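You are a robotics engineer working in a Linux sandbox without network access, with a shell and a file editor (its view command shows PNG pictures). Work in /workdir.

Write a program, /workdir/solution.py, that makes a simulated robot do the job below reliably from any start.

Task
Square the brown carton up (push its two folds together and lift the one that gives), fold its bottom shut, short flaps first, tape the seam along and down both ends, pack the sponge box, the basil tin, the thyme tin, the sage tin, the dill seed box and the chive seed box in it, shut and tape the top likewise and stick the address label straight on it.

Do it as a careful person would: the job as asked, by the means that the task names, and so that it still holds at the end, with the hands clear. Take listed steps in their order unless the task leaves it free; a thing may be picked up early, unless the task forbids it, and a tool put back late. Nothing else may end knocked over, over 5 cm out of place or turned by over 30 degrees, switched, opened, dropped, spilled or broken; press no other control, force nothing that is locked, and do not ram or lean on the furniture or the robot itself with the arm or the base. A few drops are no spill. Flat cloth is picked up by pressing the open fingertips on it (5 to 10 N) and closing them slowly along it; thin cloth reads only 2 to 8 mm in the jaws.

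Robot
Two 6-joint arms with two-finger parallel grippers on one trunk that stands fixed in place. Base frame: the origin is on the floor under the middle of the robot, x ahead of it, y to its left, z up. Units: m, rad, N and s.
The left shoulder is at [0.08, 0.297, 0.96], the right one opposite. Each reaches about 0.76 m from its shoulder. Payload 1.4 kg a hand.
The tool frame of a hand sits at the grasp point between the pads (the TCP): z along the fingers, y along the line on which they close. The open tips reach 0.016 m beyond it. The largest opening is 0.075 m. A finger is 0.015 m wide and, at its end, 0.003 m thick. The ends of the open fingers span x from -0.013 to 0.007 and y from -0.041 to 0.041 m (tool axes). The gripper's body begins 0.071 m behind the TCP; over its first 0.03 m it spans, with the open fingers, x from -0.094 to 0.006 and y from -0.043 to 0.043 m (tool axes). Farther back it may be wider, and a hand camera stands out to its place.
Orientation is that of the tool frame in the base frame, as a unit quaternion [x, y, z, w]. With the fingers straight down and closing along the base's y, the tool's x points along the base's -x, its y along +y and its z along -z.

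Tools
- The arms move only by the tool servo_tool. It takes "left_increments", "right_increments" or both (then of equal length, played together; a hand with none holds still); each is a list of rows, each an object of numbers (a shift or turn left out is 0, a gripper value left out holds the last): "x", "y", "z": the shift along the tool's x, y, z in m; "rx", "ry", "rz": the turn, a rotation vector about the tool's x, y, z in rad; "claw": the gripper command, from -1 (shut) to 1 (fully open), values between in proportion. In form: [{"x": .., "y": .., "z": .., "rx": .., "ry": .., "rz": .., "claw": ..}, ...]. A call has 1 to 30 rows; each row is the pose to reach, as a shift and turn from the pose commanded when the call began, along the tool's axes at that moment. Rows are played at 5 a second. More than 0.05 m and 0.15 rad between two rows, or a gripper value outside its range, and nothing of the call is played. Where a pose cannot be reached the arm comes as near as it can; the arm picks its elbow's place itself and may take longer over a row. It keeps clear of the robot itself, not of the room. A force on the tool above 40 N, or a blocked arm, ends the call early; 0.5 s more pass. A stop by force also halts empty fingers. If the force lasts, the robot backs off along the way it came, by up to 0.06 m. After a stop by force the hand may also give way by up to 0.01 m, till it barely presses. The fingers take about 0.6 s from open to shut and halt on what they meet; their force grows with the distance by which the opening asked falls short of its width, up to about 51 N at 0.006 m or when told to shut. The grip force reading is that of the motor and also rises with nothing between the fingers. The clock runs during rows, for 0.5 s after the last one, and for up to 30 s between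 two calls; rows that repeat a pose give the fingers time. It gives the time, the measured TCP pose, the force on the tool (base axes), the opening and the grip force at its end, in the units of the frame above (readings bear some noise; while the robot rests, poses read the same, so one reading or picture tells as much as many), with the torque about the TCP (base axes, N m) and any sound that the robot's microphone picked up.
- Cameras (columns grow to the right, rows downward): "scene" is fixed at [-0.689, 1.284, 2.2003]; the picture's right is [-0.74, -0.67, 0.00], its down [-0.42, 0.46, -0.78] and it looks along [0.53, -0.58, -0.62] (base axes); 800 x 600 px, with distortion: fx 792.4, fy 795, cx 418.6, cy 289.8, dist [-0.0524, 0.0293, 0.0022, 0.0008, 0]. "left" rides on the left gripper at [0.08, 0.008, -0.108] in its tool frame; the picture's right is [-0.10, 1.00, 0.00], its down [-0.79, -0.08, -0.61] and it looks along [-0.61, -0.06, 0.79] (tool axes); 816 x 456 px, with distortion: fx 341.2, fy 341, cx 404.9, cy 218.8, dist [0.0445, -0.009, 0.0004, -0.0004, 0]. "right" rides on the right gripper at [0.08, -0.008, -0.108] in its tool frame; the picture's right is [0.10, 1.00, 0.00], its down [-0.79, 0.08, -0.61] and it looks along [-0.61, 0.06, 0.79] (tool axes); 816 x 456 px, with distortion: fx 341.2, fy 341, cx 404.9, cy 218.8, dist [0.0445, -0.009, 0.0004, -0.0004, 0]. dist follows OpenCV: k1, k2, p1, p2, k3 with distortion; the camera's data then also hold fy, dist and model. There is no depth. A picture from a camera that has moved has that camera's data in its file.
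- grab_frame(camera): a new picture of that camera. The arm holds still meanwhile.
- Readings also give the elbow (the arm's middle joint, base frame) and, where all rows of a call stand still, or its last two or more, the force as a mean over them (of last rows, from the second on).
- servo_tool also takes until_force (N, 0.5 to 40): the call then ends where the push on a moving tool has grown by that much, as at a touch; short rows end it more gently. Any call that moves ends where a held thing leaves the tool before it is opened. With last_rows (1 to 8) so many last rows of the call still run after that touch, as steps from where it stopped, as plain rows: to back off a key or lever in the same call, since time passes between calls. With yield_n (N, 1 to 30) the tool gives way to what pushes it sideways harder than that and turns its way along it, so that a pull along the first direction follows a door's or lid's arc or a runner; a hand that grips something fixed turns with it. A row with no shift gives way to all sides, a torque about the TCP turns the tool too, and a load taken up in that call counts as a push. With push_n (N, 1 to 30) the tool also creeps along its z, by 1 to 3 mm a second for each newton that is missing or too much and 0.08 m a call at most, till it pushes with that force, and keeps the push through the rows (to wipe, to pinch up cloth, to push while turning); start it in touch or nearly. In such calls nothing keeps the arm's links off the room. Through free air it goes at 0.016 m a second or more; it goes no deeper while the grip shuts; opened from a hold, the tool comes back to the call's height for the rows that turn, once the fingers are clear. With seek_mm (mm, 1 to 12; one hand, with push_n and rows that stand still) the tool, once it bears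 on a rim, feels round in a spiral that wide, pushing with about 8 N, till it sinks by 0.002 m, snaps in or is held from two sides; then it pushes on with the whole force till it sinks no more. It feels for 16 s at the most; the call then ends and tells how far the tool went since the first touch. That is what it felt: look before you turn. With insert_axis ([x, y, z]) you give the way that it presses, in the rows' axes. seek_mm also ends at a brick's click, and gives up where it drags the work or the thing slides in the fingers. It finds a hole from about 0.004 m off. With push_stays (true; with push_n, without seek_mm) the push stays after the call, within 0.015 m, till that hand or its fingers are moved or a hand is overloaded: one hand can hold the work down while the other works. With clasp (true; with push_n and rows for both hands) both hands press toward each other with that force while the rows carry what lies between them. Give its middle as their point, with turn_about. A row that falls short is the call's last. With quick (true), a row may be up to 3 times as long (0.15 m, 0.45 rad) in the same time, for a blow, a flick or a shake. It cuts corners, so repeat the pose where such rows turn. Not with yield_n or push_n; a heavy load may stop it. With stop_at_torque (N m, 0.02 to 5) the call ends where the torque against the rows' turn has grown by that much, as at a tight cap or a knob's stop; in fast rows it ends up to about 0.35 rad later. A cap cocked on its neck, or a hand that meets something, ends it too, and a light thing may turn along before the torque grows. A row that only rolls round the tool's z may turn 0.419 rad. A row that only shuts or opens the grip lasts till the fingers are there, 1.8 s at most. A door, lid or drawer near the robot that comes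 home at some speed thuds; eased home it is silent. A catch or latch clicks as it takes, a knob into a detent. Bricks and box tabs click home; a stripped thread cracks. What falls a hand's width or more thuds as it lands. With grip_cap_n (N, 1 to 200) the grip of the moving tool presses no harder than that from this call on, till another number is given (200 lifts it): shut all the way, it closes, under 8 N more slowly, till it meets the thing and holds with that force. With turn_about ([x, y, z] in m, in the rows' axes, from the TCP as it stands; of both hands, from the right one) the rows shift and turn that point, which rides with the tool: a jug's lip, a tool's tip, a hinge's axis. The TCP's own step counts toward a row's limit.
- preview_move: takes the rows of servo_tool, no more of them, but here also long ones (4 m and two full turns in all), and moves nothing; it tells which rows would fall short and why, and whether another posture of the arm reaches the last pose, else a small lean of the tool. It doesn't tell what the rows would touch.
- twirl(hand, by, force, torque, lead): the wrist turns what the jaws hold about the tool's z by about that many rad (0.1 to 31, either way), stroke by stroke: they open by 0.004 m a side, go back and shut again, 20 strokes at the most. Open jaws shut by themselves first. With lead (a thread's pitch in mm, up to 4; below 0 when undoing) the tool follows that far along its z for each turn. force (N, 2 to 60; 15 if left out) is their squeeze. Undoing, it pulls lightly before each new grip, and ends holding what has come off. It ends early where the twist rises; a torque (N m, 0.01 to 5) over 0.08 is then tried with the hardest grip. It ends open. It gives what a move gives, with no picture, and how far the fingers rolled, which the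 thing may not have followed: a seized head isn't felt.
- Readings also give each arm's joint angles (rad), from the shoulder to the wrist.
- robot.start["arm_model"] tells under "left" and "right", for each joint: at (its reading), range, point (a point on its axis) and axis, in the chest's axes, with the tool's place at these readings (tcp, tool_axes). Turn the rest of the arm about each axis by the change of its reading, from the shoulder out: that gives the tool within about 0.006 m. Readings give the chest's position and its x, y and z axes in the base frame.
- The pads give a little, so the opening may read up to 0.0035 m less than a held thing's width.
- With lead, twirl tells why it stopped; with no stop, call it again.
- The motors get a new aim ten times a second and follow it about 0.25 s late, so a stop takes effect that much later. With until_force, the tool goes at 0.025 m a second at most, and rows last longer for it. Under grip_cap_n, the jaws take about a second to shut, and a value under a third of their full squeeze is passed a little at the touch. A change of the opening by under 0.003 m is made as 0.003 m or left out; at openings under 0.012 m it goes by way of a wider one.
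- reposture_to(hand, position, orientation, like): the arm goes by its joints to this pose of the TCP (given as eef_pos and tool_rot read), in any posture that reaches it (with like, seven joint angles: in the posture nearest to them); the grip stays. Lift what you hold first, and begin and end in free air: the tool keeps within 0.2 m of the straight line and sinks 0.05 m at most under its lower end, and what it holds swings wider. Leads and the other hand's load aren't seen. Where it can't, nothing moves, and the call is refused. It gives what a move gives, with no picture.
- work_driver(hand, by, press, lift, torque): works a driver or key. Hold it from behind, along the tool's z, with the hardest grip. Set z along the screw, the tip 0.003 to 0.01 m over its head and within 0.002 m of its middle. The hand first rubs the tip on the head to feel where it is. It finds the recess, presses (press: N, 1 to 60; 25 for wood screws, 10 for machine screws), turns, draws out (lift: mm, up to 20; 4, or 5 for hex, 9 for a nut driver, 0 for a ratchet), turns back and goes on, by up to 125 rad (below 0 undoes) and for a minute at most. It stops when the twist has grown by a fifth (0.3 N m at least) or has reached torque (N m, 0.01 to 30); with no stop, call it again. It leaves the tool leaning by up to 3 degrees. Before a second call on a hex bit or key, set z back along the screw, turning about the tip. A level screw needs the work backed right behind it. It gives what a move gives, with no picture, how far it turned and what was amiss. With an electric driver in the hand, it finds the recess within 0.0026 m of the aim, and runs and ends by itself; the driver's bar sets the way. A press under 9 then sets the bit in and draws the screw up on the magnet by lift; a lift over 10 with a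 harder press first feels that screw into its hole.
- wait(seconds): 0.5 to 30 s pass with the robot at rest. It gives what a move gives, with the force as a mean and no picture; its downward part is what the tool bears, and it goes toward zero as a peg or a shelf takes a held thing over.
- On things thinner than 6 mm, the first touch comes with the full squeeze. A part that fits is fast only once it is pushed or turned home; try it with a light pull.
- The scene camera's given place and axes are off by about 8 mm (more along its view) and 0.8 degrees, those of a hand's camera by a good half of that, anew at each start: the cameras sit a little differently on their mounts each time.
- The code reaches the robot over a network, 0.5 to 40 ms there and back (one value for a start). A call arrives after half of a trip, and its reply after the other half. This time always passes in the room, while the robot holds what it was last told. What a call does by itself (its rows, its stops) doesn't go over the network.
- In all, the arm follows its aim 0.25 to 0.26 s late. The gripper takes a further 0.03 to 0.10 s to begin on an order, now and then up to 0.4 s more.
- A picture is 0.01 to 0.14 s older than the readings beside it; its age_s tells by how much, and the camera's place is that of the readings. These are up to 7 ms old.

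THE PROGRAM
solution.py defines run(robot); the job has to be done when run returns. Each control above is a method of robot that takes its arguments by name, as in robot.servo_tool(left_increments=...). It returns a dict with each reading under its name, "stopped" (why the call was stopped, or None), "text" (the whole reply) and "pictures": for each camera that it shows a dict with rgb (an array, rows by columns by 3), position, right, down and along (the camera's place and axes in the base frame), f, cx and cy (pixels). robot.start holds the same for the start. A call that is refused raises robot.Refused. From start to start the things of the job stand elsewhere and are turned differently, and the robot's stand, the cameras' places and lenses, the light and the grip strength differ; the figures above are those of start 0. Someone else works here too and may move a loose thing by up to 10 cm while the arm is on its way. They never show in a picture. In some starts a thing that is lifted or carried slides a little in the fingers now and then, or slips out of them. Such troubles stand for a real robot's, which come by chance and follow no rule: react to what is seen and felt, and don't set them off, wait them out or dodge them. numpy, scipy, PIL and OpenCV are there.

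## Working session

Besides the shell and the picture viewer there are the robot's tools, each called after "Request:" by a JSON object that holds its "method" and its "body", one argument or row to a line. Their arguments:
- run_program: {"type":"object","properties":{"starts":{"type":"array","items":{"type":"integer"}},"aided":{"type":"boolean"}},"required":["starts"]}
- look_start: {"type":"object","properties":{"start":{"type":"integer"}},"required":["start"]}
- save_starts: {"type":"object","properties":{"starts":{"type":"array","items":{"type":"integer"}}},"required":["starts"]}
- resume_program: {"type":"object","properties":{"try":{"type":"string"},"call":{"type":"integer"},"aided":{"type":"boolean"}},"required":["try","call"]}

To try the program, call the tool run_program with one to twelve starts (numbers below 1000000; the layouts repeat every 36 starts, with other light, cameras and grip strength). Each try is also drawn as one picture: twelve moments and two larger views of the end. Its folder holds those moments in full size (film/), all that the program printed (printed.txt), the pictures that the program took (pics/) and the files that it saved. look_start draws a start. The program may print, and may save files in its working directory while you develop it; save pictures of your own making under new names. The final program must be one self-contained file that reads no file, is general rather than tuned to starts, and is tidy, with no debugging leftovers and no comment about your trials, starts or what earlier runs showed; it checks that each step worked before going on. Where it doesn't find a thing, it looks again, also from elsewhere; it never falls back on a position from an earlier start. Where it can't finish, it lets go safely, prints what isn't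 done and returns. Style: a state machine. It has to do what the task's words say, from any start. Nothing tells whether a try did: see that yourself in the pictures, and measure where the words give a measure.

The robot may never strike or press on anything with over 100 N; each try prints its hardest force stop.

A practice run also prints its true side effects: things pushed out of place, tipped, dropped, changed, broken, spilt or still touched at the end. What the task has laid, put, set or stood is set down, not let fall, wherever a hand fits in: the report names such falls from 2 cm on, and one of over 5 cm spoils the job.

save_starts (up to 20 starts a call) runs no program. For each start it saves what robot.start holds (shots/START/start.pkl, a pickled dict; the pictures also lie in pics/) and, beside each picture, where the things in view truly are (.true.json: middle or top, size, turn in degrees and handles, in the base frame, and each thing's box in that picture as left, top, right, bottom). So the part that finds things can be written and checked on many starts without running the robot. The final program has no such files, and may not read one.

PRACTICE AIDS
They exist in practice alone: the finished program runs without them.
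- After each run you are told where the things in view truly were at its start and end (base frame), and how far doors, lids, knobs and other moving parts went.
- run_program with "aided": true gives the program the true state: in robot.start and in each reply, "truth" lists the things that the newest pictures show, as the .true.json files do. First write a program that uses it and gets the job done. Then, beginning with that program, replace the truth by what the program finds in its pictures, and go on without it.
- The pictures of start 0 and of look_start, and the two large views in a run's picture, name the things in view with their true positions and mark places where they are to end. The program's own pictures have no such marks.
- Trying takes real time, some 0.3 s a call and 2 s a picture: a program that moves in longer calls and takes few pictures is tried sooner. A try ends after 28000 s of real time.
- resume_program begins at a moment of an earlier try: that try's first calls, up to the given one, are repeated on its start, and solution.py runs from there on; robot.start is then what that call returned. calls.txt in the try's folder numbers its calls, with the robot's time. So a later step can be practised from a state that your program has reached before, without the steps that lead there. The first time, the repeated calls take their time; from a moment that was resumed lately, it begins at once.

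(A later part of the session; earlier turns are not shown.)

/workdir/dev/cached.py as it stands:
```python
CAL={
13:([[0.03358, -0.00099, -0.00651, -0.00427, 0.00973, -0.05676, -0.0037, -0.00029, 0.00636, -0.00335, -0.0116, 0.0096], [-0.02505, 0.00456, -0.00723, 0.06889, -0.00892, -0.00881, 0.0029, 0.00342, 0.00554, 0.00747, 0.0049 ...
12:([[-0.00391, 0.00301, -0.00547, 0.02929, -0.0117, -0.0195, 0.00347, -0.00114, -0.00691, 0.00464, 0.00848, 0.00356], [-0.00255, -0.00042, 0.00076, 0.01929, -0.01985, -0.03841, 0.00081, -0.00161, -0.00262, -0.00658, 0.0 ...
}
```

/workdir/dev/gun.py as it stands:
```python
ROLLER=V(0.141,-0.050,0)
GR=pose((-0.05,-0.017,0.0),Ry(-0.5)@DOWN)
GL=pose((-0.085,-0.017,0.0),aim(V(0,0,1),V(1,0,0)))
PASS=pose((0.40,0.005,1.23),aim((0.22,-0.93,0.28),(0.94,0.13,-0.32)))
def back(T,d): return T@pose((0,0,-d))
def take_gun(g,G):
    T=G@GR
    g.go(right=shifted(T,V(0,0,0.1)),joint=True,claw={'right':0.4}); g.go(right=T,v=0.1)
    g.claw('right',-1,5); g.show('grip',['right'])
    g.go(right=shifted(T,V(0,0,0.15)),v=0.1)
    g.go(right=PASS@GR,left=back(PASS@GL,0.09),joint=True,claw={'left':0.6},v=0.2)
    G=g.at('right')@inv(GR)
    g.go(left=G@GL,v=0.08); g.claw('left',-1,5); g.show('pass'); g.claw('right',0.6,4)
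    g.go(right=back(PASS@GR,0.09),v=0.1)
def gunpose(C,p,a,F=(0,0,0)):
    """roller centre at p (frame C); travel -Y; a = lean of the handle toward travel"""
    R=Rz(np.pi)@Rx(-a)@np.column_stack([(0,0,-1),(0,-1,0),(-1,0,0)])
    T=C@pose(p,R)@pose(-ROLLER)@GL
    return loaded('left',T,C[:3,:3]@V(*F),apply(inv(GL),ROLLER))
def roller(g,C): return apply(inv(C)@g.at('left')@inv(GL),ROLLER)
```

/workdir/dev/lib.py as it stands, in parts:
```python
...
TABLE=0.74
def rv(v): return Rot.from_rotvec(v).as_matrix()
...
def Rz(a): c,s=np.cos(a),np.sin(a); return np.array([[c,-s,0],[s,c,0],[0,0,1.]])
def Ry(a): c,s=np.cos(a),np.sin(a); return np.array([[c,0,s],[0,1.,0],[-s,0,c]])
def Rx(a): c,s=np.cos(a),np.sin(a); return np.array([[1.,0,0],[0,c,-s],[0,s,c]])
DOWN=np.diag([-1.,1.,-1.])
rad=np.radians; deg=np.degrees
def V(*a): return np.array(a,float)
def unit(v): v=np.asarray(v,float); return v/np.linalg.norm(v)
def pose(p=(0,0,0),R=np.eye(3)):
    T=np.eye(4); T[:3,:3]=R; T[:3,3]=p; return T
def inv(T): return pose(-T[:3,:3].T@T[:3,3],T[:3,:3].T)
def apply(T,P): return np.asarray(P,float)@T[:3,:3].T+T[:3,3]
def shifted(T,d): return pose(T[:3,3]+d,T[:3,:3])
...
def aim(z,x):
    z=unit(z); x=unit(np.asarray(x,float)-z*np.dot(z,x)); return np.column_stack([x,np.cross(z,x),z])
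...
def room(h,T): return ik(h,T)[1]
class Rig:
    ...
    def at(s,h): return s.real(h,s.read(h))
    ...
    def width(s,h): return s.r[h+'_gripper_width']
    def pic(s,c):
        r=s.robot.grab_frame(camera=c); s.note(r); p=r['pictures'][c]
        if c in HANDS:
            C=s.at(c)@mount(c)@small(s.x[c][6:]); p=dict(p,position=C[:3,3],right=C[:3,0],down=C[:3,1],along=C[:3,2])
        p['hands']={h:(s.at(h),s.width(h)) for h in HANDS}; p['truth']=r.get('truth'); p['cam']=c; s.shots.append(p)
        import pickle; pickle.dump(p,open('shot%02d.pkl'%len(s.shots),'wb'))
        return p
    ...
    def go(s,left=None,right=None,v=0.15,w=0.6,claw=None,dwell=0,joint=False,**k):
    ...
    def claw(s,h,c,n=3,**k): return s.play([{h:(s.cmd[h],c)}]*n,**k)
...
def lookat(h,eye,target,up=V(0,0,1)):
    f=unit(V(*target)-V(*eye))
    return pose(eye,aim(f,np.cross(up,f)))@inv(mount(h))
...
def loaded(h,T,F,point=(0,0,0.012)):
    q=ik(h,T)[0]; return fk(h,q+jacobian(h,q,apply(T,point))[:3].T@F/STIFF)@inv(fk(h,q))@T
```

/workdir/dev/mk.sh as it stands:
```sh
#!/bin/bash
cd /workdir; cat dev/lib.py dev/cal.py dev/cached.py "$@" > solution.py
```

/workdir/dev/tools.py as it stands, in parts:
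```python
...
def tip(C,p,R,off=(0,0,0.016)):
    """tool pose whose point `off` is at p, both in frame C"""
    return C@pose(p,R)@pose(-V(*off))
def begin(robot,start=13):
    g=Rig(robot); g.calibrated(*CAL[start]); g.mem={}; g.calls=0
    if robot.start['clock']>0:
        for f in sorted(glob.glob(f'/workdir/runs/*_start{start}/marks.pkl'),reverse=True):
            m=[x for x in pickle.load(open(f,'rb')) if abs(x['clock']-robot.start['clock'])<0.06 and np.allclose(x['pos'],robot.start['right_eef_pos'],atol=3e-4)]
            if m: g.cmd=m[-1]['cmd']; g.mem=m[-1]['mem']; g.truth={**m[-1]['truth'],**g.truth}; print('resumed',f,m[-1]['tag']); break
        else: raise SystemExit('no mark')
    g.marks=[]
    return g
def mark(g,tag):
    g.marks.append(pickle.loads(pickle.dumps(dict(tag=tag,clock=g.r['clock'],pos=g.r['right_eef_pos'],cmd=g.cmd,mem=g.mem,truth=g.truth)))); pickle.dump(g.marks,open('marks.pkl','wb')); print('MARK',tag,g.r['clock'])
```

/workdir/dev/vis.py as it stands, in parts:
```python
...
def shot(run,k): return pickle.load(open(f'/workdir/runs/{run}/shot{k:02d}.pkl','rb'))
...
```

Request:
{"method": "run_program", "body": {
  "starts": [13],
  "aided": true
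}}

```text
start 13: the program ran to its end; ended at 48 s after 27 calls; force stops 0; side effects: pa gun is still touched; carton back is still touched; picture: runs/020_start13/film.png
truly, at the start (base frame, m): brown carton middle [0.397, 0.074, 0.742], turned -80.0 degrees; sponge box middle [0.458, 0.271, 0.77], turned 175.0 degrees; brown carton inside top [0.353, 0.067, 0.818], turned -80.0 degrees; basil tin middle [0.385, 0.453, 0.765], turned 164.0 degrees; thyme tin middle [0.373, 0.366, 0.765], turned 172.0 degrees; sage tin middle [0.361, 0.279, 0.765], turned -180.0 degrees; dill seed box middle [0.482, 0.442, 0.761], turned 169.0 degrees; chive seed box middle [0.471, 0.36, 0.761], turned 172.0 degrees; address label middle [0.402, -0.449, 0.824], turned -90.0 degrees; brown carton front bottom flap middle [0.309, 0.059, 0.742], turned to 0.0 degrees (shut 90.0, open 0.0); brown carton left bottom flap middle [0.307, 0.094, 0.748], turned to 0.0 degrees (shut 90.0, open 0.0); brown carton back bottom flap middle [0.334, -0.089, 0.751], turned to 0.0 degrees (shut 90.0, open 0.0); goods board middle [0.423, 0.359, 0.744], turned 172.0 degrees; brown carton left wall middle [0.391, 0.109, 0.748], turned to 2.0 degrees (shut 90.0, open 0.0); brown carton back wall middle [0.422, -0.074, 0.751], turned to 178.0 degrees (shut 90.0, open 0.0); brown carton left top flap middle [0.474, 0.123, 0.748], turned to 0.0 degrees (shut 90.0, open 0.0)
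truly, at the end (base frame, m): brown carton middle [0.398, 0.074, 0.746], turned -81.0 degrees; sponge box middle [0.458, 0.271, 0.77], turned 175.0 degrees; brown carton inside top [0.354, 0.064, 0.822], turned -81.0 degrees; basil tin middle [0.385, 0.453, 0.765], turned 164.0 degrees; thyme tin middle [0.373, 0.366, 0.765], turned 172.0 degrees; sage tin middle [0.361, 0.279, 0.765], turned -180.0 degrees; dill seed box middle [0.482, 0.442, 0.761], turned 169.0 degrees; chive seed box middle [0.471, 0.36, 0.761], turned 172.0 degrees; address label middle [0.402, -0.449, 0.824], turned -90.0 degrees; brown carton right bottom flap middle [0.343, -0.122, 0.742], turned to 0.1 degrees (shut 90.0, open 0.0); brown carton right wall middle [0.427, -0.109, 0.742], turned to 2.0 degrees (shut 90.0, open 0.0); brown carton back bottom flap middle [0.334, -0.089, 0.749], turned to 0.0 degrees (shut 90.0, open 0.0); brown carton back wall middle [0.422, -0.075, 0.749], turned to 178.0 degrees (shut 90.0, open 0.0); brown carton right top flap middle [0.511, -0.095, 0.742], turned to 0.1 degrees (shut 90.0, open 0.0); green tape gun middle [0.445, 0.027, 0.914], turned 54.0 degrees; brown carton back top flap middle [0.509, -0.06, 0.749], turned to 0.4 degrees (shut 90.0, open 0.0)
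truly, parts that move: brown carton front bottom flap turns from 90 (shut) to 0 (open) degrees: 0 at the start, 0 to 0 on the way, 0 at the end; brown carton left bottom flap turns from 90 (shut) to 0 (open) degrees: 0 at the start, 0 to 0 on the way, 0 at the end; brown carton back bottom flap turns from 90 (shut) to 0 (open) degrees: 0 at the start, 0 to 0 on the way, 0 at the end; brown carton left wall turns from 90 (shut) to 0 (open) degrees: 2 at the start, 2 to 2 on the way, 2 at the end; brown carton back wall turns from 90 (shut) to 0 (open) degrees: 178 at the start, 178 to 178 on the way, 178 at the end; brown carton left top flap turns from 90 (shut) to 0 (open) degrees: 0 at the start, 0 to 0 on the way, 0 at the end; brown carton back top flap turns from 90 (shut) to 0 (open) degrees: 0 at the start, 0 to 0.4 on the way, 0.4 at the end; brown carton front top flap turns from 90 (shut) to 0 (open) degrees: 0 at the start, 0 to 0 on the way, 0 at the end
grip t=7.9 right p=[ 0.3609 -0.3294  0.7796] err=[3.9 0.6 1.6] rot=[ 0.1 -0.5  0.3] F=[-1.2  0.7  3.4] w=0.0219 g=51.2 
pass t=19.6 left p=[ 0.3155 -0.0121  1.2277] err=[-0.2 -0.5 -2.2] rot=[ 0.5  0.4 -0.1] F=[-1.5  2.1 -0.2] w=0.0219 g=51.4 
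pass t=19.6 right p=[ 0.3481 -0.0086  1.217 ] err=[ -0.5  -1.6 -13.5] rot=[-2.1  4.1 -1.9] F=[-3.3 -1.4 -6.3] w=0.0219 g=51.0 
[0.0183 0.1111 0.054 ] {'name': 'green tape gun', 'centre': [0.47, 0.135, 0.915], 'size': [0.307, 0.125, 0.058], 'yaw': 60.0, 'tilt': 87, 'foot_top_z': [0.752, 1.078], 'handles': [[0.458, 0.104, 1.004]]} [[ 0.1071  0.2414  0.9645  0.4634]
 [ 0.145   0.9559 -0.2554  0.1299]
 [-0.9836  0.1672  0.0674  0.941 ]
 [ 0.      0.      0.      1.    ]]
MARK over 34.9
0 [ 29.2 109.2  53.3] [-0.5  0.3  8.9]  ['green tape gun'] [0.398, 0.074, 0.745]
3 [ 29.8 108.5  50.8] [ 0.  -0.4  8.5]  ['green tape gun'] [0.398, 0.074, 0.745]
8 [ 24.6 107.5  46.5] [ 0.8  0.5 13.8]  ['green tape gun'] [0.398, 0.074, 0.745]
0.1 [25.  94.3 47.3] [ 0.3  1.9 12.9]  ['green tape gun'] [0.398, 0.074, 0.744]
0.07 [24.2 61.4 47.4] [-1.2  3.  16.4]  ['green tape gun'] [0.398, 0.074, 0.744]
0.03 [23.3 34.8 48.6] [ 2.   3.7 14.7]  ['green tape gun'] [0.398, 0.074, 0.745]
MARK rolled 45.5
up [ 4.2 -4.4 54.6] [-1.   2.2  0.3]  ['green tape gun'] [0.398, 0.074, 0.746]
MARK up 48.3
```

```bash
cd /workdir; python dev/sm.py 020 -g 0.7
```

```text
(no output)
```

View /tmp/m.png

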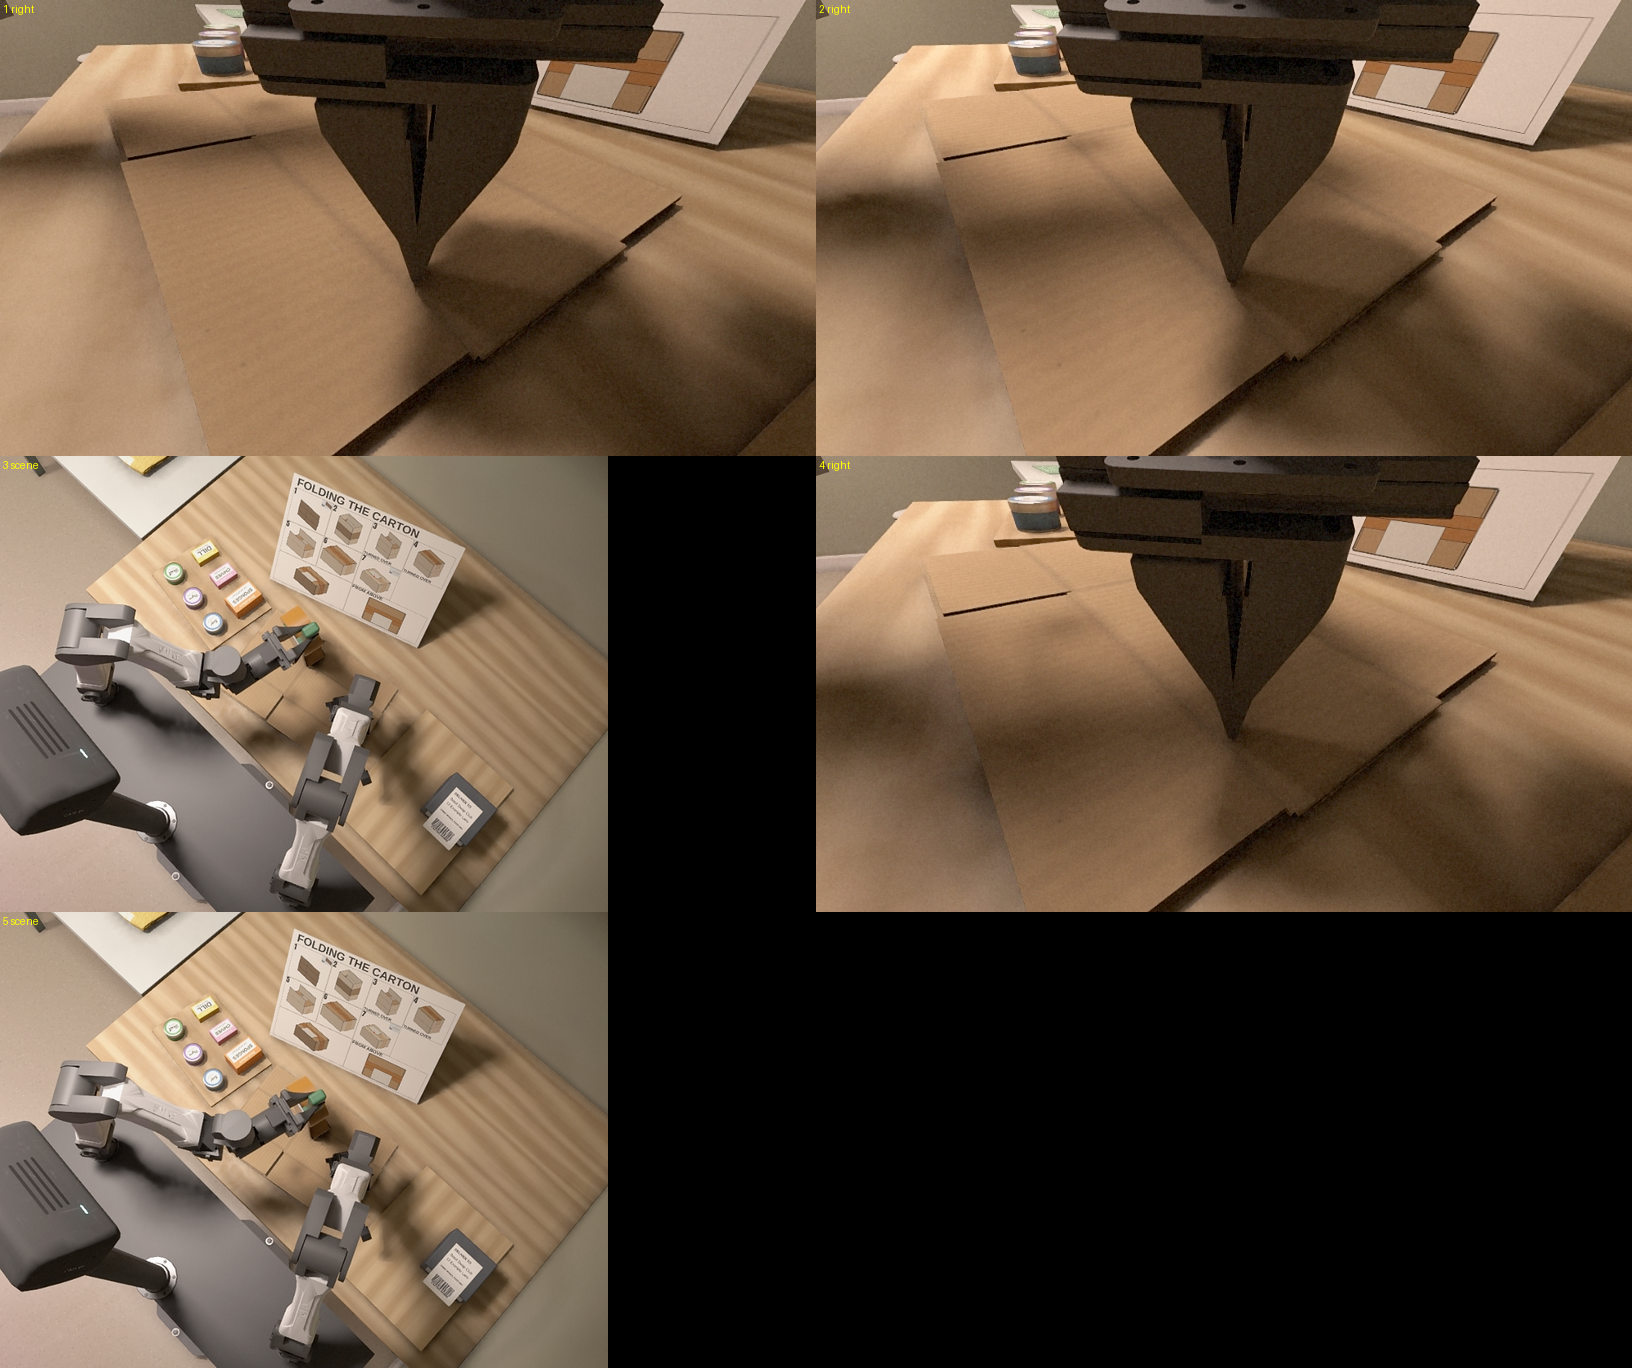

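```bash
cd /workdir; cat >> dev/tools.py <<'EOF'
def view(h,eye,tg,low=0.80):
    c=[lookat(h,eye,tg,up=rv(unit(V(*tg)-V(*eye))*a)@V(0.01,0.01,1)) for a in np.arange(0,6.28,0.1)]
    return max(c,key=lambda T:min(room(h,T),0.15)+min(T[2,3],1.2)*3)
EOF
cat > dev/e8.py <<'EOF'
def run(robot):
    g=begin(robot); C=g.mem['C']; print(g.truth['green tape gun'])
    g.go(right=shifted(g.cmd['right'],V(0,0,0.05)))
    for eye,tg in (((0.27,-0.12,0.84),(0.42,0.04,0.80)),((0.52,-0.17,0.88),(0.43,0.05,0.80))):
        T=view('right',eye,tg); print(T[:3,3],room('right',T)); g.go(right=T,joint=True); g.pic('right')
    print(g.truth['green tape gun'])
EOF
dev/mk.sh dev/tools.py dev/gun.py dev/e8.py
```

```text
(no output)
```

Request:
{"method": "resume_program", "body": {
  "try": "020_start13",
  "call": 27,
  "aided": true
}}

```text
start 13: the program crashed; ended at 48 s after 0 calls; force stops 0; side effects: pa gun is still touched; carton back is still touched; picture: runs/021_start13/film.png
truly, at the start (base frame, m): brown carton middle [0.397, 0.074, 0.742], turned -80.0 degrees; sponge box middle [0.458, 0.271, 0.77], turned 175.0 degrees; brown carton inside top [0.353, 0.067, 0.818], turned -80.0 degrees; basil tin middle [0.385, 0.453, 0.765], turned 164.0 degrees; thyme tin middle [0.373, 0.366, 0.765], turned 172.0 degrees; sage tin middle [0.361, 0.279, 0.765], turned -180.0 degrees; dill seed box middle [0.482, 0.442, 0.761], turned 169.0 degrees; chive seed box middle [0.471, 0.36, 0.761], turned 172.0 degrees; address label middle [0.402, -0.449, 0.824], turned -90.0 degrees; brown carton front bottom flap middle [0.309, 0.059, 0.742], turned to 0.0 degrees (shut 90.0, open 0.0); brown carton left bottom flap middle [0.307, 0.094, 0.748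], turned to 0.0 degrees (shut 90.0, open 0.0); brown carton back bottom flap middle [0.334, -0.089, 0.751], turned to 0.0 degrees (shut 90.0, open 0.0); goods board middle [0.423, 0.359, 0.744], turned 172.0 degrees; brown carton left wall middle [0.391, 0.109, 0.748], turned to 2.0 degrees (shut 90.0, open 0.0); brown carton back wall middle [0.422, -0.074, 0.751], turned to 178.0 degrees (shut 90.0, open 0.0); brown carton left top flap middle [0.474, 0.123, 0.748], turned to 0.0 degrees (shut 90.0, open 0.0)
truly, at the end (base frame, m): brown carton middle [0.398, 0.074, 0.746], turned -81.0 degrees; sponge box middle [0.458, 0.271, 0.77], turned 175.0 degrees; brown carton inside top [0.354, 0.064, 0.822], turned -81.0 degrees; basil tin middle [0.385, 0.453, 0.765], turned 164.0 degrees; thyme tin middle [0.373, 0.366, 0.765], turned 172.0 degrees; sage tin middle [0.361, 0.279, 0.765], turned -180.0 degrees; dill seed box middle [0.482, 0.442, 0.761], turned 169.0 degrees; chive seed box middle [0.471, 0.36, 0.761], turned 172.0 degrees; address label middle [0.402, -0.449, 0.824], turned -90.0 degrees; brown carton right bottom flap middle [0.343, -0.122, 0.742], turned to 0.1 degrees (shut 90.0, open 0.0); brown carton right wall middle [0.427, -0.109, 0.742], turned to 2.0 degrees (shut 90.0, open 0.0); brown carton back bottom flap middle [0.334, -0.089, 0.749], turned to 0.0 degrees (shut 90.0, open 0.0); brown carton back wall middle [0.422, -0.075, 0.749], turned to 178.0 degrees (shut 90.0, open 0.0); brown carton right top flap middle [0.511, -0.095, 0.742], turned to 0.1 degrees (shut 90.0, open 0.0); green tape gun middle [0.445, 0.027, 0.914], turned 54.0 degrees; brown carton back top flap middle [0.509, -0.06, 0.749], turned to 0.4 degrees (shut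 90.0, open 0.0)
truly, parts that move: brown carton front bottom flap turns from 90 (shut) to 0 (open) degrees: 0 at the start, 0 to 0 on the way, 0 at the end; brown carton left bottom flap turns from 90 (shut) to 0 (open) degrees: 0 at the start, 0 to 0 on the way, 0 at the end; brown carton back bottom flap turns from 90 (shut) to 0 (open) degrees: 0 at the start, 0 to 0 on the way, 0 at the end; brown carton left wall turns from 90 (shut) to 0 (open) degrees: 2 at the start, 2 to 2 on the way, 2 at the end; brown carton back wall turns from 90 (shut) to 0 (open) degrees: 178 at the start, 178 to 178 on the way, 178 at the end; brown carton left top flap turns from 90 (shut) to 0 (open) degrees: 0 at the start, 0 to 0 on the way, 0 at the end; brown carton back top flap turns from 90 (shut) to 0 (open) degrees: 0 at the start, 0 to 0.4 on the way, 0.4 at the end; brown carton front top flap turns from 90 (shut) to 0 (open) degrees: 0 at the start, 0 to 0 on the way, 0 at the end
no mark
```

```bash
cd /workdir; python dev/sm.py 021 -g 0.7
```

```text
Traceback (most recent call last):
  File "/workdir/dev/sm.py", line 17, in <module>
    w=max(i.width for i in ims); h=max(i.height for i in ims); W=Image.new('RGB',(w*a.c,h*((len(ims)+a.c-1)//a.c)))
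ValueError: max() iterable argument is empty
```

View /tmp/m.png

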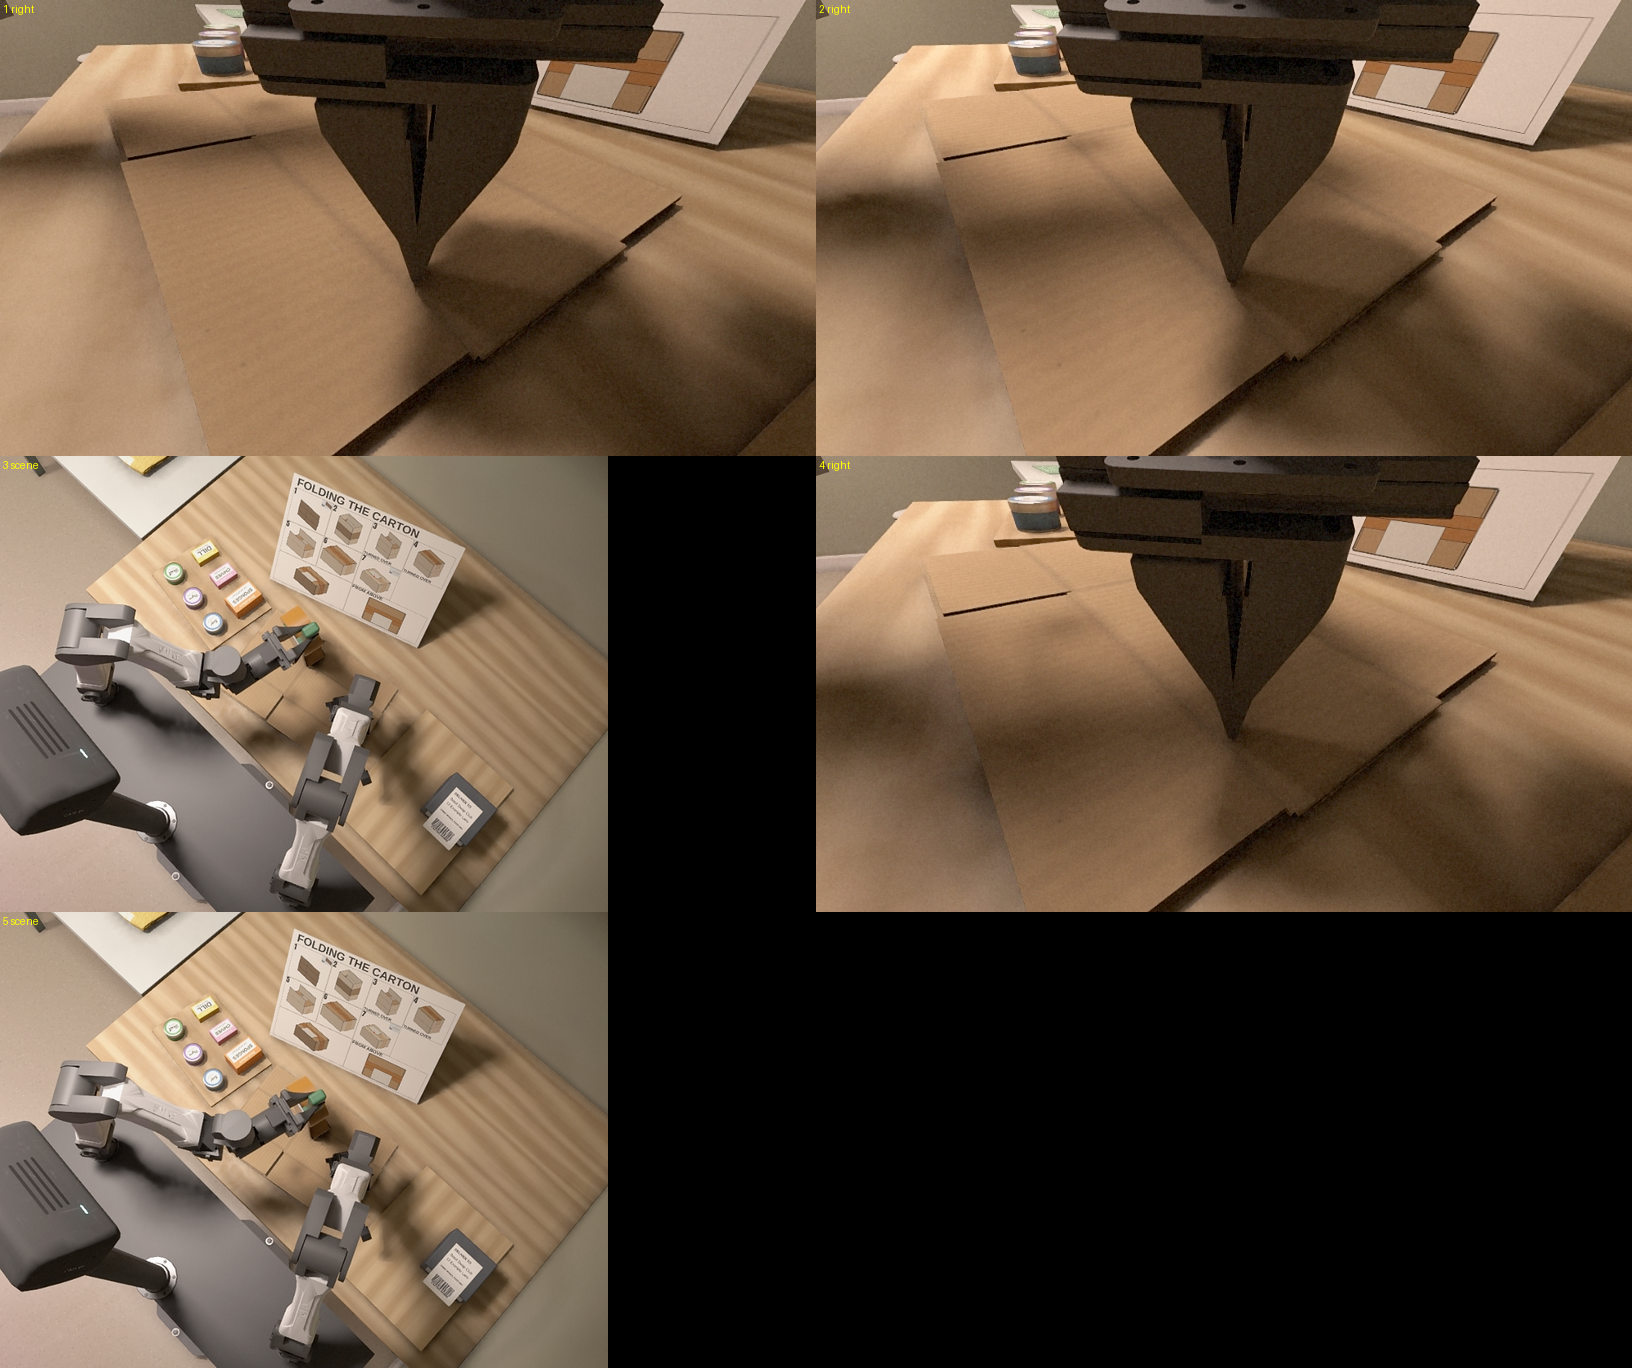

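```bash
cd /workdir; tail -3 runs/020_start13/calls.txt; sed -i "s/abs(x\['clock'\]-robot.start\['clock'\])<0.06 and np.allclose(x\['pos'\],robot.start\['right_eef_pos'\],atol=3e-4)/abs(x['clock']-robot.start['clock'])<0.45 and np.allclose(x['pos'],robot.start['right_eef_pos'],atol=2e-3)/" dev/tools.py; sed -i "s#^ims=\[\]#import os; os.path.exists('/tmp/m.png') and os.remove('/tmp/m.png')\nims=[]#" dev/sm.py; dev/mk.sh dev/tools.py dev/gun.py dev/e8.py
```

```text
25 48.3 s servo_tool
26 48.4 s grab_frame
27 48.4 s grab_frame
```

Request:
{"method": "resume_program", "body": {
  "try": "020_start13",
  "call": 27,
  "aided": true
}}

```text
start 13: the program ran to its end; ended at 58 s after 5 calls; force stops 1, the hardest at 44 N; side effects: pa gun is still touched; picture: runs/022_start13/film.png
truly, at the start (base frame, m): brown carton middle [0.397, 0.074, 0.742], turned -80.0 degrees; sponge box middle [0.458, 0.271, 0.77], turned 175.0 degrees; brown carton inside top [0.353, 0.067, 0.818], turned -80.0 degrees; basil tin middle [0.385, 0.453, 0.765], turned 164.0 degrees; thyme tin middle [0.373, 0.366, 0.765], turned 172.0 degrees; sage tin middle [0.361, 0.279, 0.765], turned -180.0 degrees; dill seed box middle [0.482, 0.442, 0.761], turned 169.0 degrees; chive seed box middle [0.471, 0.36, 0.761], turned 172.0 degrees; address label middle [0.402, -0.449, 0.824], turned -90.0 degrees; brown carton front bottom flap middle [0.309, 0.059, 0.742], turned to 0.0 degrees (shut 90.0, open 0.0); brown carton left bottom flap middle [0.307, 0.094, 0.748], turned to 0.0 degrees (shut 90.0, open 0.0); brown carton back bottom flap middle [0.334, -0.089, 0.751], turned to 0.0 degrees (shut 90.0, open 0.0); goods board middle [0.423, 0.359, 0.744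], turned 172.0 degrees; brown carton left wall middle [0.391, 0.109, 0.748], turned to 2.0 degrees (shut 90.0, open 0.0); brown carton back wall middle [0.422, -0.074, 0.751], turned to 178.0 degrees (shut 90.0, open 0.0); brown carton left top flap middle [0.474, 0.123, 0.748], turned to 0.0 degrees (shut 90.0, open 0.0)
truly, at the end (base frame, m): sponge box middle [0.459, 0.273, 0.77], turned 175.0 degrees; brown carton inside top [0.351, 0.036, 0.818], turned -53.0 degrees; basil tin middle [0.385, 0.454, 0.765], turned 164.0 degrees; thyme tin middle [0.374, 0.367, 0.765], turned 172.0 degrees; sage tin middle [0.362, 0.28, 0.765], turned -180.0 degrees; dill seed box middle [0.482, 0.443, 0.761], turned 170.0 degrees; chive seed box middle [0.471, 0.362, 0.761], turned 172.0 degrees; address label middle [0.402, -0.449, 0.824], turned -90.0 degrees; brown carton back wall middle [0.477, -0.057, 0.751], turned to 178.0 degrees (shut 90.0, open 0.0); brown carton back bottom flap middle [0.406, -0.11, 0.751], turned to 0.4 degrees (shut 90.0, open 0.0); brown carton front bottom flap middle [0.316, 0.01, 0.742], turned to 0.2 degrees (shut 90.0, open 0.0); green tape gun middle [0.444, 0.024, 0.913], turned 52.0 degrees; brown carton left wall middle [0.365, 0.091, 0.748], turned to 2.0 degrees (shut 90.0, open 0.0); brown carton left bottom flap middle [0.298, 0.04, 0.748], turned to -0.1 degrees (shut 90.0, open 0.0); brown carton back top flap middle [0.548, -0.003, 0.751], turned to 0.3 degrees (shut 90.0, open 0.0); brown carton front top flap middle [0.458, 0.117, 0.742], turned to 0.1 degrees (shut 90.0, open 0.0)
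truly, parts that move: brown carton front bottom flap turns from 90 (shut) to 0 (open) degrees: 0 at the start, 0 to 0.2 on the way, 0.2 at the end; brown carton left bottom flap turns from 90 (shut) to 0 (open) degrees: 0 at the start, -0.1 to 0 on the way, -0.1 at the end; brown carton back bottom flap turns from 90 (shut) to 0 (open) degrees: 0 at the start, 0 to 0.4 on the way, 0.4 at the end; brown carton left wall turns from 90 (shut) to 0 (open) degrees: 2 at the start, 2 to 2 on the way, 2 at the end; brown carton back wall turns from 90 (shut) to 0 (open) degrees: 178 at the start, 178 to 178 on the way, 178 at the end; brown carton left top flap turns from 90 (shut) to 0 (open) degrees: 0 at the start, 0 to 0 on the way, 0 at the end; brown carton right bottom flap turns from 90 (shut) to 0 (open) degrees: 0.1 at the start, 0.1 to 0.1 on the way, 0.1 at the end; brown carton right wall turns from 90 (shut) to 0 (open) degrees: 2 at the start, 2 to 2 on the way, 2 at the end
resumed /workdir/runs/020_start13/marks.pkl up
{'name': 'green tape gun', 'centre': [0.445, 0.027, 0.914], 'size': [0.307, 0.125, 0.058], 'yaw': 54.0, 'tilt': 86, 'foot_top_z': [0.751, 1.078], 'handles': [[0.431, -0.004, 1.003]]}
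[ 0.3587 -0.022   0.816 ] 0.36113862861323276
[ 0.4738 -0.0517  0.8361] 0.15762457381253814
  STOP 58.0 stopped in row 18 (right hand): the force on the tool passed its limit at 44 N (the readings are from after the stop); the commanded pose is now the measured one []
{'name': 'green tape gun', 'centre': [0.444, 0.024, 0.913], 'size': [0.307, 0.125, 0.058], 'yaw': 52.0, 'tilt': 86, 'foot_top_z': [0.75, 1.075], 'handles': [[0.431, -0.006, 1.002]]}
```

```bash
cd /workdir; python dev/sm.py 022 -g 0.7
```

```text
(no output)
```

View /tmp/m.png

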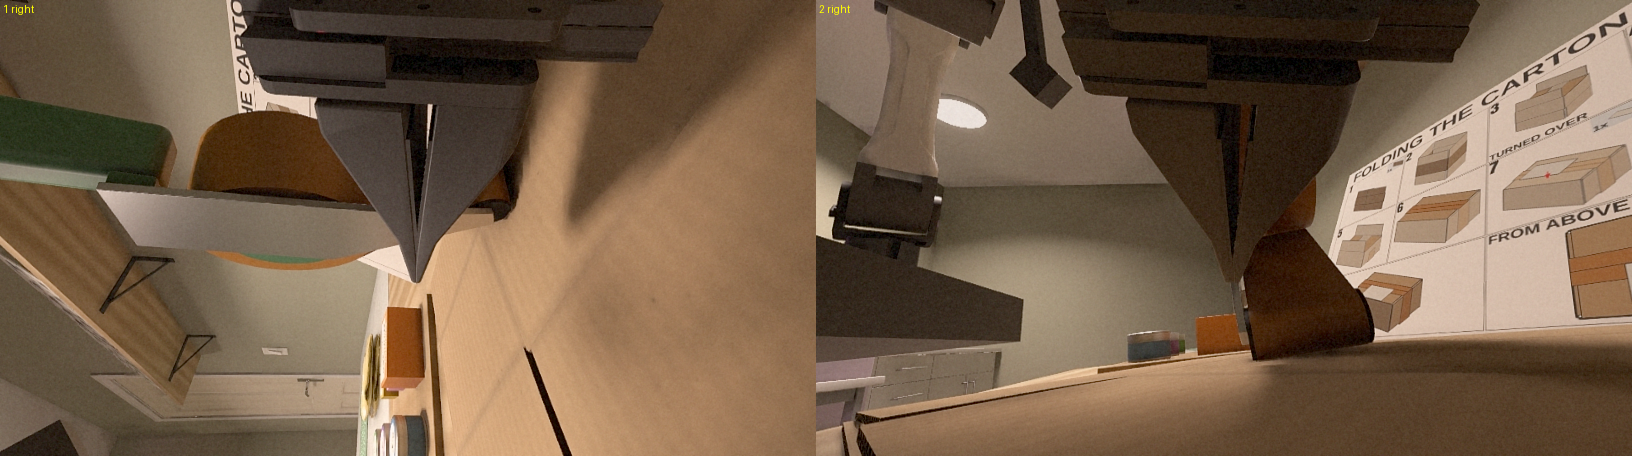

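```bash
cd /workdir; cat > dev/gun.py <<'EOF'
ROLLER=V(0.141,-0.050,0)
GR=pose((-0.05,-0.017,0.0),Ry(-0.5)@DOWN)
GL=pose((-0.075,-0.017,0.0),aim(V(0,0,1),V(1,0,0)))
PASS=pose((0.40,0.005,1.23),aim((0.22,-0.93,0.28),(0.94,0.13,-0.32)))
def back(T,d): return T@pose((0,0,-d))
def inhand(g,h,tag):
    g.pic('scene'); t=[x for x in g.shots[-1]['truth'] if x['name']=='green tape gun']
    if not t: print(tag,'not seen'); return
    t=t[0]; G=g.at(h)@inv(GR if h=='right' else GL)
    print(tag,h,'centre',(apply(inv(G),t['centre'])*1e3).round(1),'handle',(apply(inv(G),t['handles'][0])*1e3).round(1),'tilt',t['tilt'],round(deg(np.arccos(G[2,2])),1),g.width(h))
def take_gun(g,G):
    T=G@GR
    g.go(right=shifted(T,V(0,0,0.1)),joint=True,claw={'right':0.4}); g.go(right=T,v=0.1)
    g.claw('right',-1,5); inhand(g,'right','grip')
    g.go(right=shifted(T,V(0,0,0.15)),v=0.1); inhand(g,'right','lift')
    g.go(right=PASS@GR,left=back(PASS@GL,0.09),joint=True,claw={'left':0.6},v=0.2); inhand(g,'right','pass'); g.pic('left')
    G=g.at('right')@inv(GR)
    g.go(left=G@GL,v=0.08); g.pic('left'); g.claw('left',-1,5); inhand(g,'left','both'); g.claw('right',0.6,4)
    g.go(right=back(PASS@GR,0.09),v=0.1); inhand(g,'left','passed'); g.pic('left'); g.pic('right')
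def gunpose(g,C,p,a,F=(0,0,0)):
    """roller centre at p (frame C); travel -Y; a = lean of the handle toward travel"""
    R=Rz(np.pi)@Rx(-a)@np.column_stack([(0,0,-1),(0,-1,0),(-1,0,0)]); H=g.mem.get('GL',GL)
    T=C@pose(p,R)@pose(-ROLLER)@H
    return loaded('left',T,C[:3,:3]@V(*F),apply(inv(H),ROLLER))
def roller(g,C): return apply(inv(C)@g.at('left')@inv(g.mem.get('GL',GL)),ROLLER)
EOF
cat > dev/e7.py <<'EOF'
def run(robot):
    g=begin(robot); C=pose((0.42,0.0,TABLE),Rz(rad(-15)))
    g.go(left=pose((0.3,0.35,1.0),DOWN),joint=True)
    take_gun(g,pose((0.407,-0.313,0.778)))
    P=lambda y,z,a=0.2,F=(0,0,0):gunpose(g,C,(0,y,z),a,F)
    R=tip(C,(0.0,-0.15,0.009),Rz(1.2)@Ry(-0.3)@DOWN)
    g.go(right=shifted(R,V(0,-0.05,0.2)),joint=True,claw=-1,v=0.2)
    g.go(left=P(0.12,0.1),joint=True,v=0.2); inhand(g,'left','down'); g.pic('left'); g.mem['C']=C; g.claw('right',-1,1); mark(g,'over')
EOF
dev/mk.sh dev/tools.py dev/gun.py dev/e7.py
```

```text
(no output)
```

Request:
{"method": "run_program", "body": {
  "starts": [13],
  "aided": true
}}

```text
start 13: the program ran to its end; ended at 31 s after 24 calls; force stops 0; side effects: pa gun is still touched; picture: runs/023_start13/film.png
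truly, at the start (base frame, m): brown carton middle [0.397, 0.074, 0.742], turned -80.0 degrees; sponge box middle [0.458, 0.271, 0.77], turned 175.0 degrees; brown carton inside top [0.353, 0.067, 0.818], turned -80.0 degrees; basil tin middle [0.385, 0.453, 0.765], turned 164.0 degrees; thyme tin middle [0.373, 0.366, 0.765], turned 172.0 degrees; sage tin middle [0.361, 0.279, 0.765], turned -180.0 degrees; dill seed box middle [0.482, 0.442, 0.761], turned 169.0 degrees; chive seed box middle [0.471, 0.36, 0.761], turned 172.0 degrees; address label middle [0.402, -0.449, 0.824], turned -90.0 degrees; brown carton front bottom flap middle [0.309, 0.059, 0.742], turned to 0.0 degrees (shut 90.0, open 0.0); brown carton left bottom flap middle [0.307, 0.094, 0.748], turned to 0.0 degrees (shut 90.0, open 0.0); brown carton back bottom flap middle [0.334, -0.089, 0.751], turned to 0.0 degrees (shut 90.0, open 0.0); goods board middle [0.423, 0.359, 0.744], turned 172.0 degrees; brown carton left wall middle [0.391, 0.109, 0.748], turned to 2.0 degrees (shut 90.0, open 0.0); brown carton back wall middle [0.422, -0.074, 0.751], turned to 178.0 degrees (shut 90.0, open 0.0); brown carton left top flap middle [0.474, 0.123, 0.748], turned to 0.0 degrees (shut 90.0, open 0.0)
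truly, at the end (base frame, m): sponge box middle [0.458, 0.271, 0.77], turned 175.0 degrees; brown carton inside top [0.353, 0.067, 0.818], turned -80.0 degrees; basil tin middle [0.385, 0.453, 0.765], turned 164.0 degrees; thyme tin middle [0.373, 0.366, 0.765], turned 172.0 degrees; sage tin middle [0.361, 0.279, 0.765], turned -180.0 degrees; dill seed box middle [0.482, 0.442, 0.761], turned 169.0 degrees; chive seed box middle [0.471, 0.36, 0.761], turned 172.0 degrees; address label middle [0.402, -0.449, 0.824], turned -90.0 degrees; green tape gun middle [0.438, 0.141, 0.967], turned 111.0 degrees; brown carton right wall middle [0.428, -0.109, 0.744], turned to 2.0 degrees (shut 90.0, open 0.0); brown carton back bottom flap middle [0.334, -0.089, 0.751], turned to 0.0 degrees (shut 90.0, open 0.0); brown carton back wall middle [0.422, -0.074, 0.751], turned to 178.0 degrees (shut 90.0, open 0.0); brown carton right top flap middle [0.511, -0.094, 0.744], turned to -0.0 degrees (shut 90.0, open 0.0); brown carton back top flap middle [0.509, -0.059, 0.751], turned to 0.0 degrees (shut 90.0, open 0.0); tape board middle [0.407, -0.381, 0.744], turned -90.0 degrees; brown carton left top flap middle [0.474, 0.123, 0.748], turned to 0.0 degrees (shut 90.0, open 0.0)
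truly, parts that move: brown carton front bottom flap turns from 90 (shut) to 0 (open) degrees: 0 at the start, 0 to 0 on the way, 0 at the end; brown carton left bottom flap turns from 90 (shut) to 0 (open) degrees: 0 at the start, 0 to 0 on the way, 0 at the end; brown carton back bottom flap turns from 90 (shut) to 0 (open) degrees: 0 at the start, 0 to 0 on the way, 0 at the end; brown carton left wall turns from 90 (shut) to 0 (open) degrees: 2 at the start, 2 to 2 on the way, 2 at the end; brown carton back wall turns from 90 (shut) to 0 (open) degrees: 178 at the start, 178 to 178 on the way, 178 at the end; brown carton left top flap turns from 90 (shut) to 0 (open) degrees: 0 at the start, 0 to 0 on the way, 0 at the end; brown carton back top flap turns from 90 (shut) to 0 (open) degrees: 0 at the start, 0 to 0 on the way, 0 at the end; brown carton front top flap turns from 90 (shut) to 0 (open) degrees: 0 at the start, 0 to 0 on the way, 0 at the end
grip right centre [ 26.5   1.7 -18.6] handle [-66.2 -17.5  -9.8] tilt 0 5.4 0.0219
lift right centre [ 21.7   0.4 -18.8] handle [-70.9 -19.7  -9.7] tilt 8 3.0 0.0219
pass right centre [ 10.9  -1.6 -12.3] handle [-81.6 -19.8  -1.9] tilt 74 72.0 0.0219
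both left centre [  9.9   2.7 -13.1] handle [-82.4 -16.9  -1.7] tilt 74 72.4 0.0219
passed left centre [ 10.1   0.9 -11.9] handle [-82.8 -17.5  -0.3] tilt 78 75.5 0.0219
down left centre [  5.3  -0.4 -12.1] handle [-88.1 -18.   -3.3] tilt 98 93.4 0.0219
MARK over 30.6
```

```bash
cd /workdir; python dev/sm.py 023 4 5 8 9 11 10 -s 0.7 -c 3; python - <<'EOF'
import sys; sys.path.insert(0,'/workdir/dev')
from vis import *
from lib import *
for k in (1,2): p=shot('023_start13',k); print(p['hands']['right'][0],[t for t in p['truth'] if 'gun' in t['name']])
EOF
```

```text
[[-0.8293 -0.0082  0.5588  0.3803]
 [-0.0016  0.9999  0.0123 -0.3285]
 [-0.5589  0.0093 -0.8292  0.7892]
 [ 0.      0.      0.      1.    ]] [{'name': 'green tape gun', 'centre': [0.458, -0.309, 0.778], 'size': [0.307, 0.125, 0.058], 'yaw': 2.0, 'tilt': 0, 'foot_top_z': [0.749, 0.807], 'handles': [[0.365, -0.329, 0.778]]}]
[[-0.9015  0.0007  0.4327  0.3434]
 [ 0.0001  1.     -0.0014 -0.3303]
 [-0.4327 -0.0013 -0.9015  0.9226]
 [ 0.      0.      0.      1.    ]] [{'name': 'green tape gun', 'centre': [0.414, -0.313, 0.9], 'size': [0.307, 0.125, 0.058], 'yaw': 1.0, 'tilt': 8, 'foot_top_z': [0.849, 0.952], 'handles': [[0.322, -0.333, 0.914]]}]
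```

View /tmp/m.png

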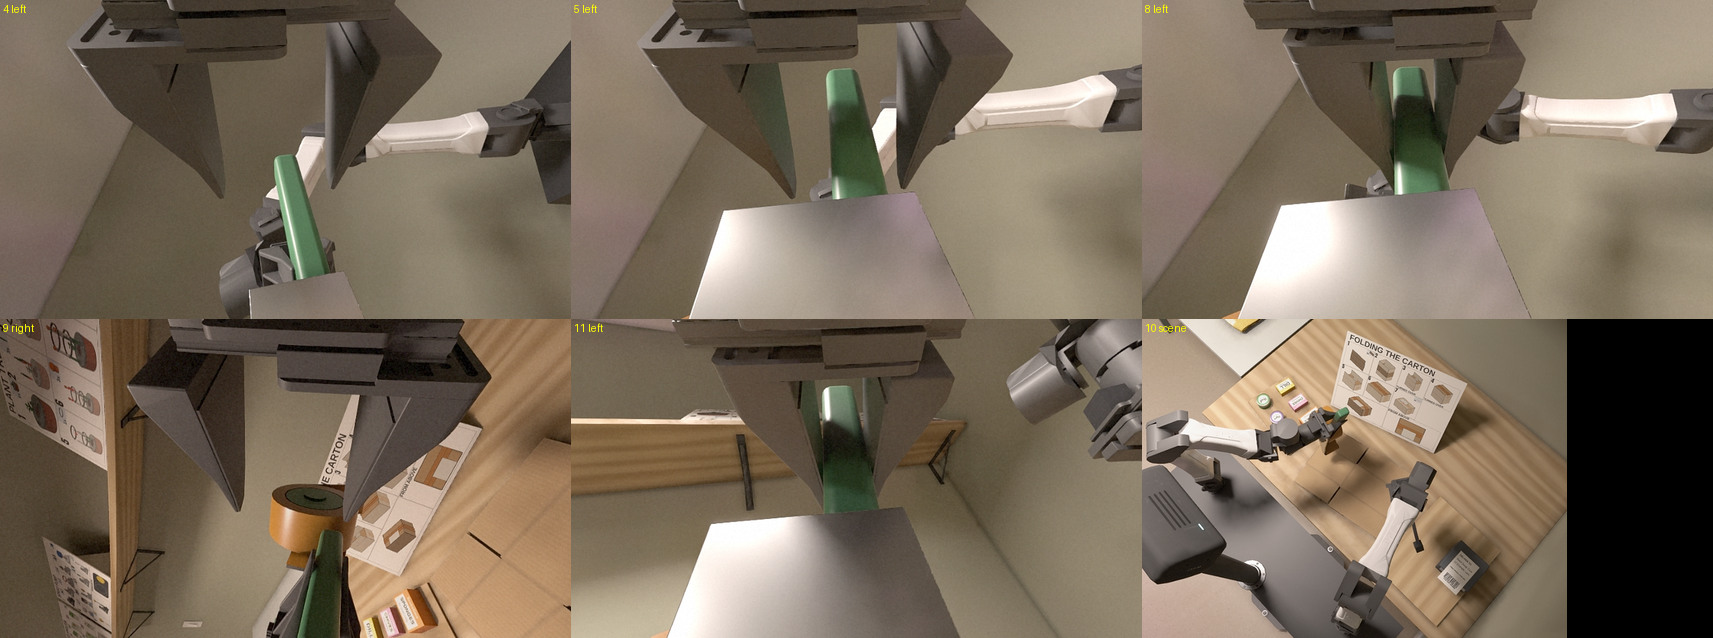

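```bash
cd /workdir; head -8 runs/023_start13/calls.txt | tr '\n' ';'; ls runs/023_start13/film; python - <<'EOF'
from PIL import Image
import glob
f=sorted(glob.glob('/workdir/runs/023_start13/film/*'))[:4]+sorted(glob.glob('/workdir/runs/020_start13/film/*'))[:4]
W=Image.new('RGB',(1600,800))
for i,x in enumerate(f):
    im=Image.open(x); s=im.width/800; W.paste(im.crop([int(s*v) for v in (370,270,690,590)]).resize((400,400)),((i%4)*400,(i//4)*400))
W.save('/tmp/m.png'); print(f)
EOF
```

```text
1 1.0 s servo_tool;2 4.3 s servo_tool;3 5.9 s servo_tool;4 7.8 s servo_tool;5 7.9 s grab_frame;6 10.1 s servo_tool;7 10.1 s grab_frame;8 15.8 s servo_tool;00_0s.png
01_6s.png
02_8s.png
03_10s.png
04_16s.png
05_16s.png
06_16s.png
07_20s.png
08_23s.png
09_30s.png
10_30s.png
11_31s.png
['/workdir/runs/023_start13/film/00_0s.png', '/workdir/runs/023_start13/film/01_6s.png', '/workdir/runs/023_start13/film/02_8s.png', '/workdir/runs/023_start13/film/03_10s.png', '/workdir/runs/020_start13/film/00_0s.png', '/workdir/runs/020_start13/film/01_6s.png', '/workdir/runs/020_start13/film/02_16s.png', '/workdir/runs/020_start13/film/03_21s.png']
```

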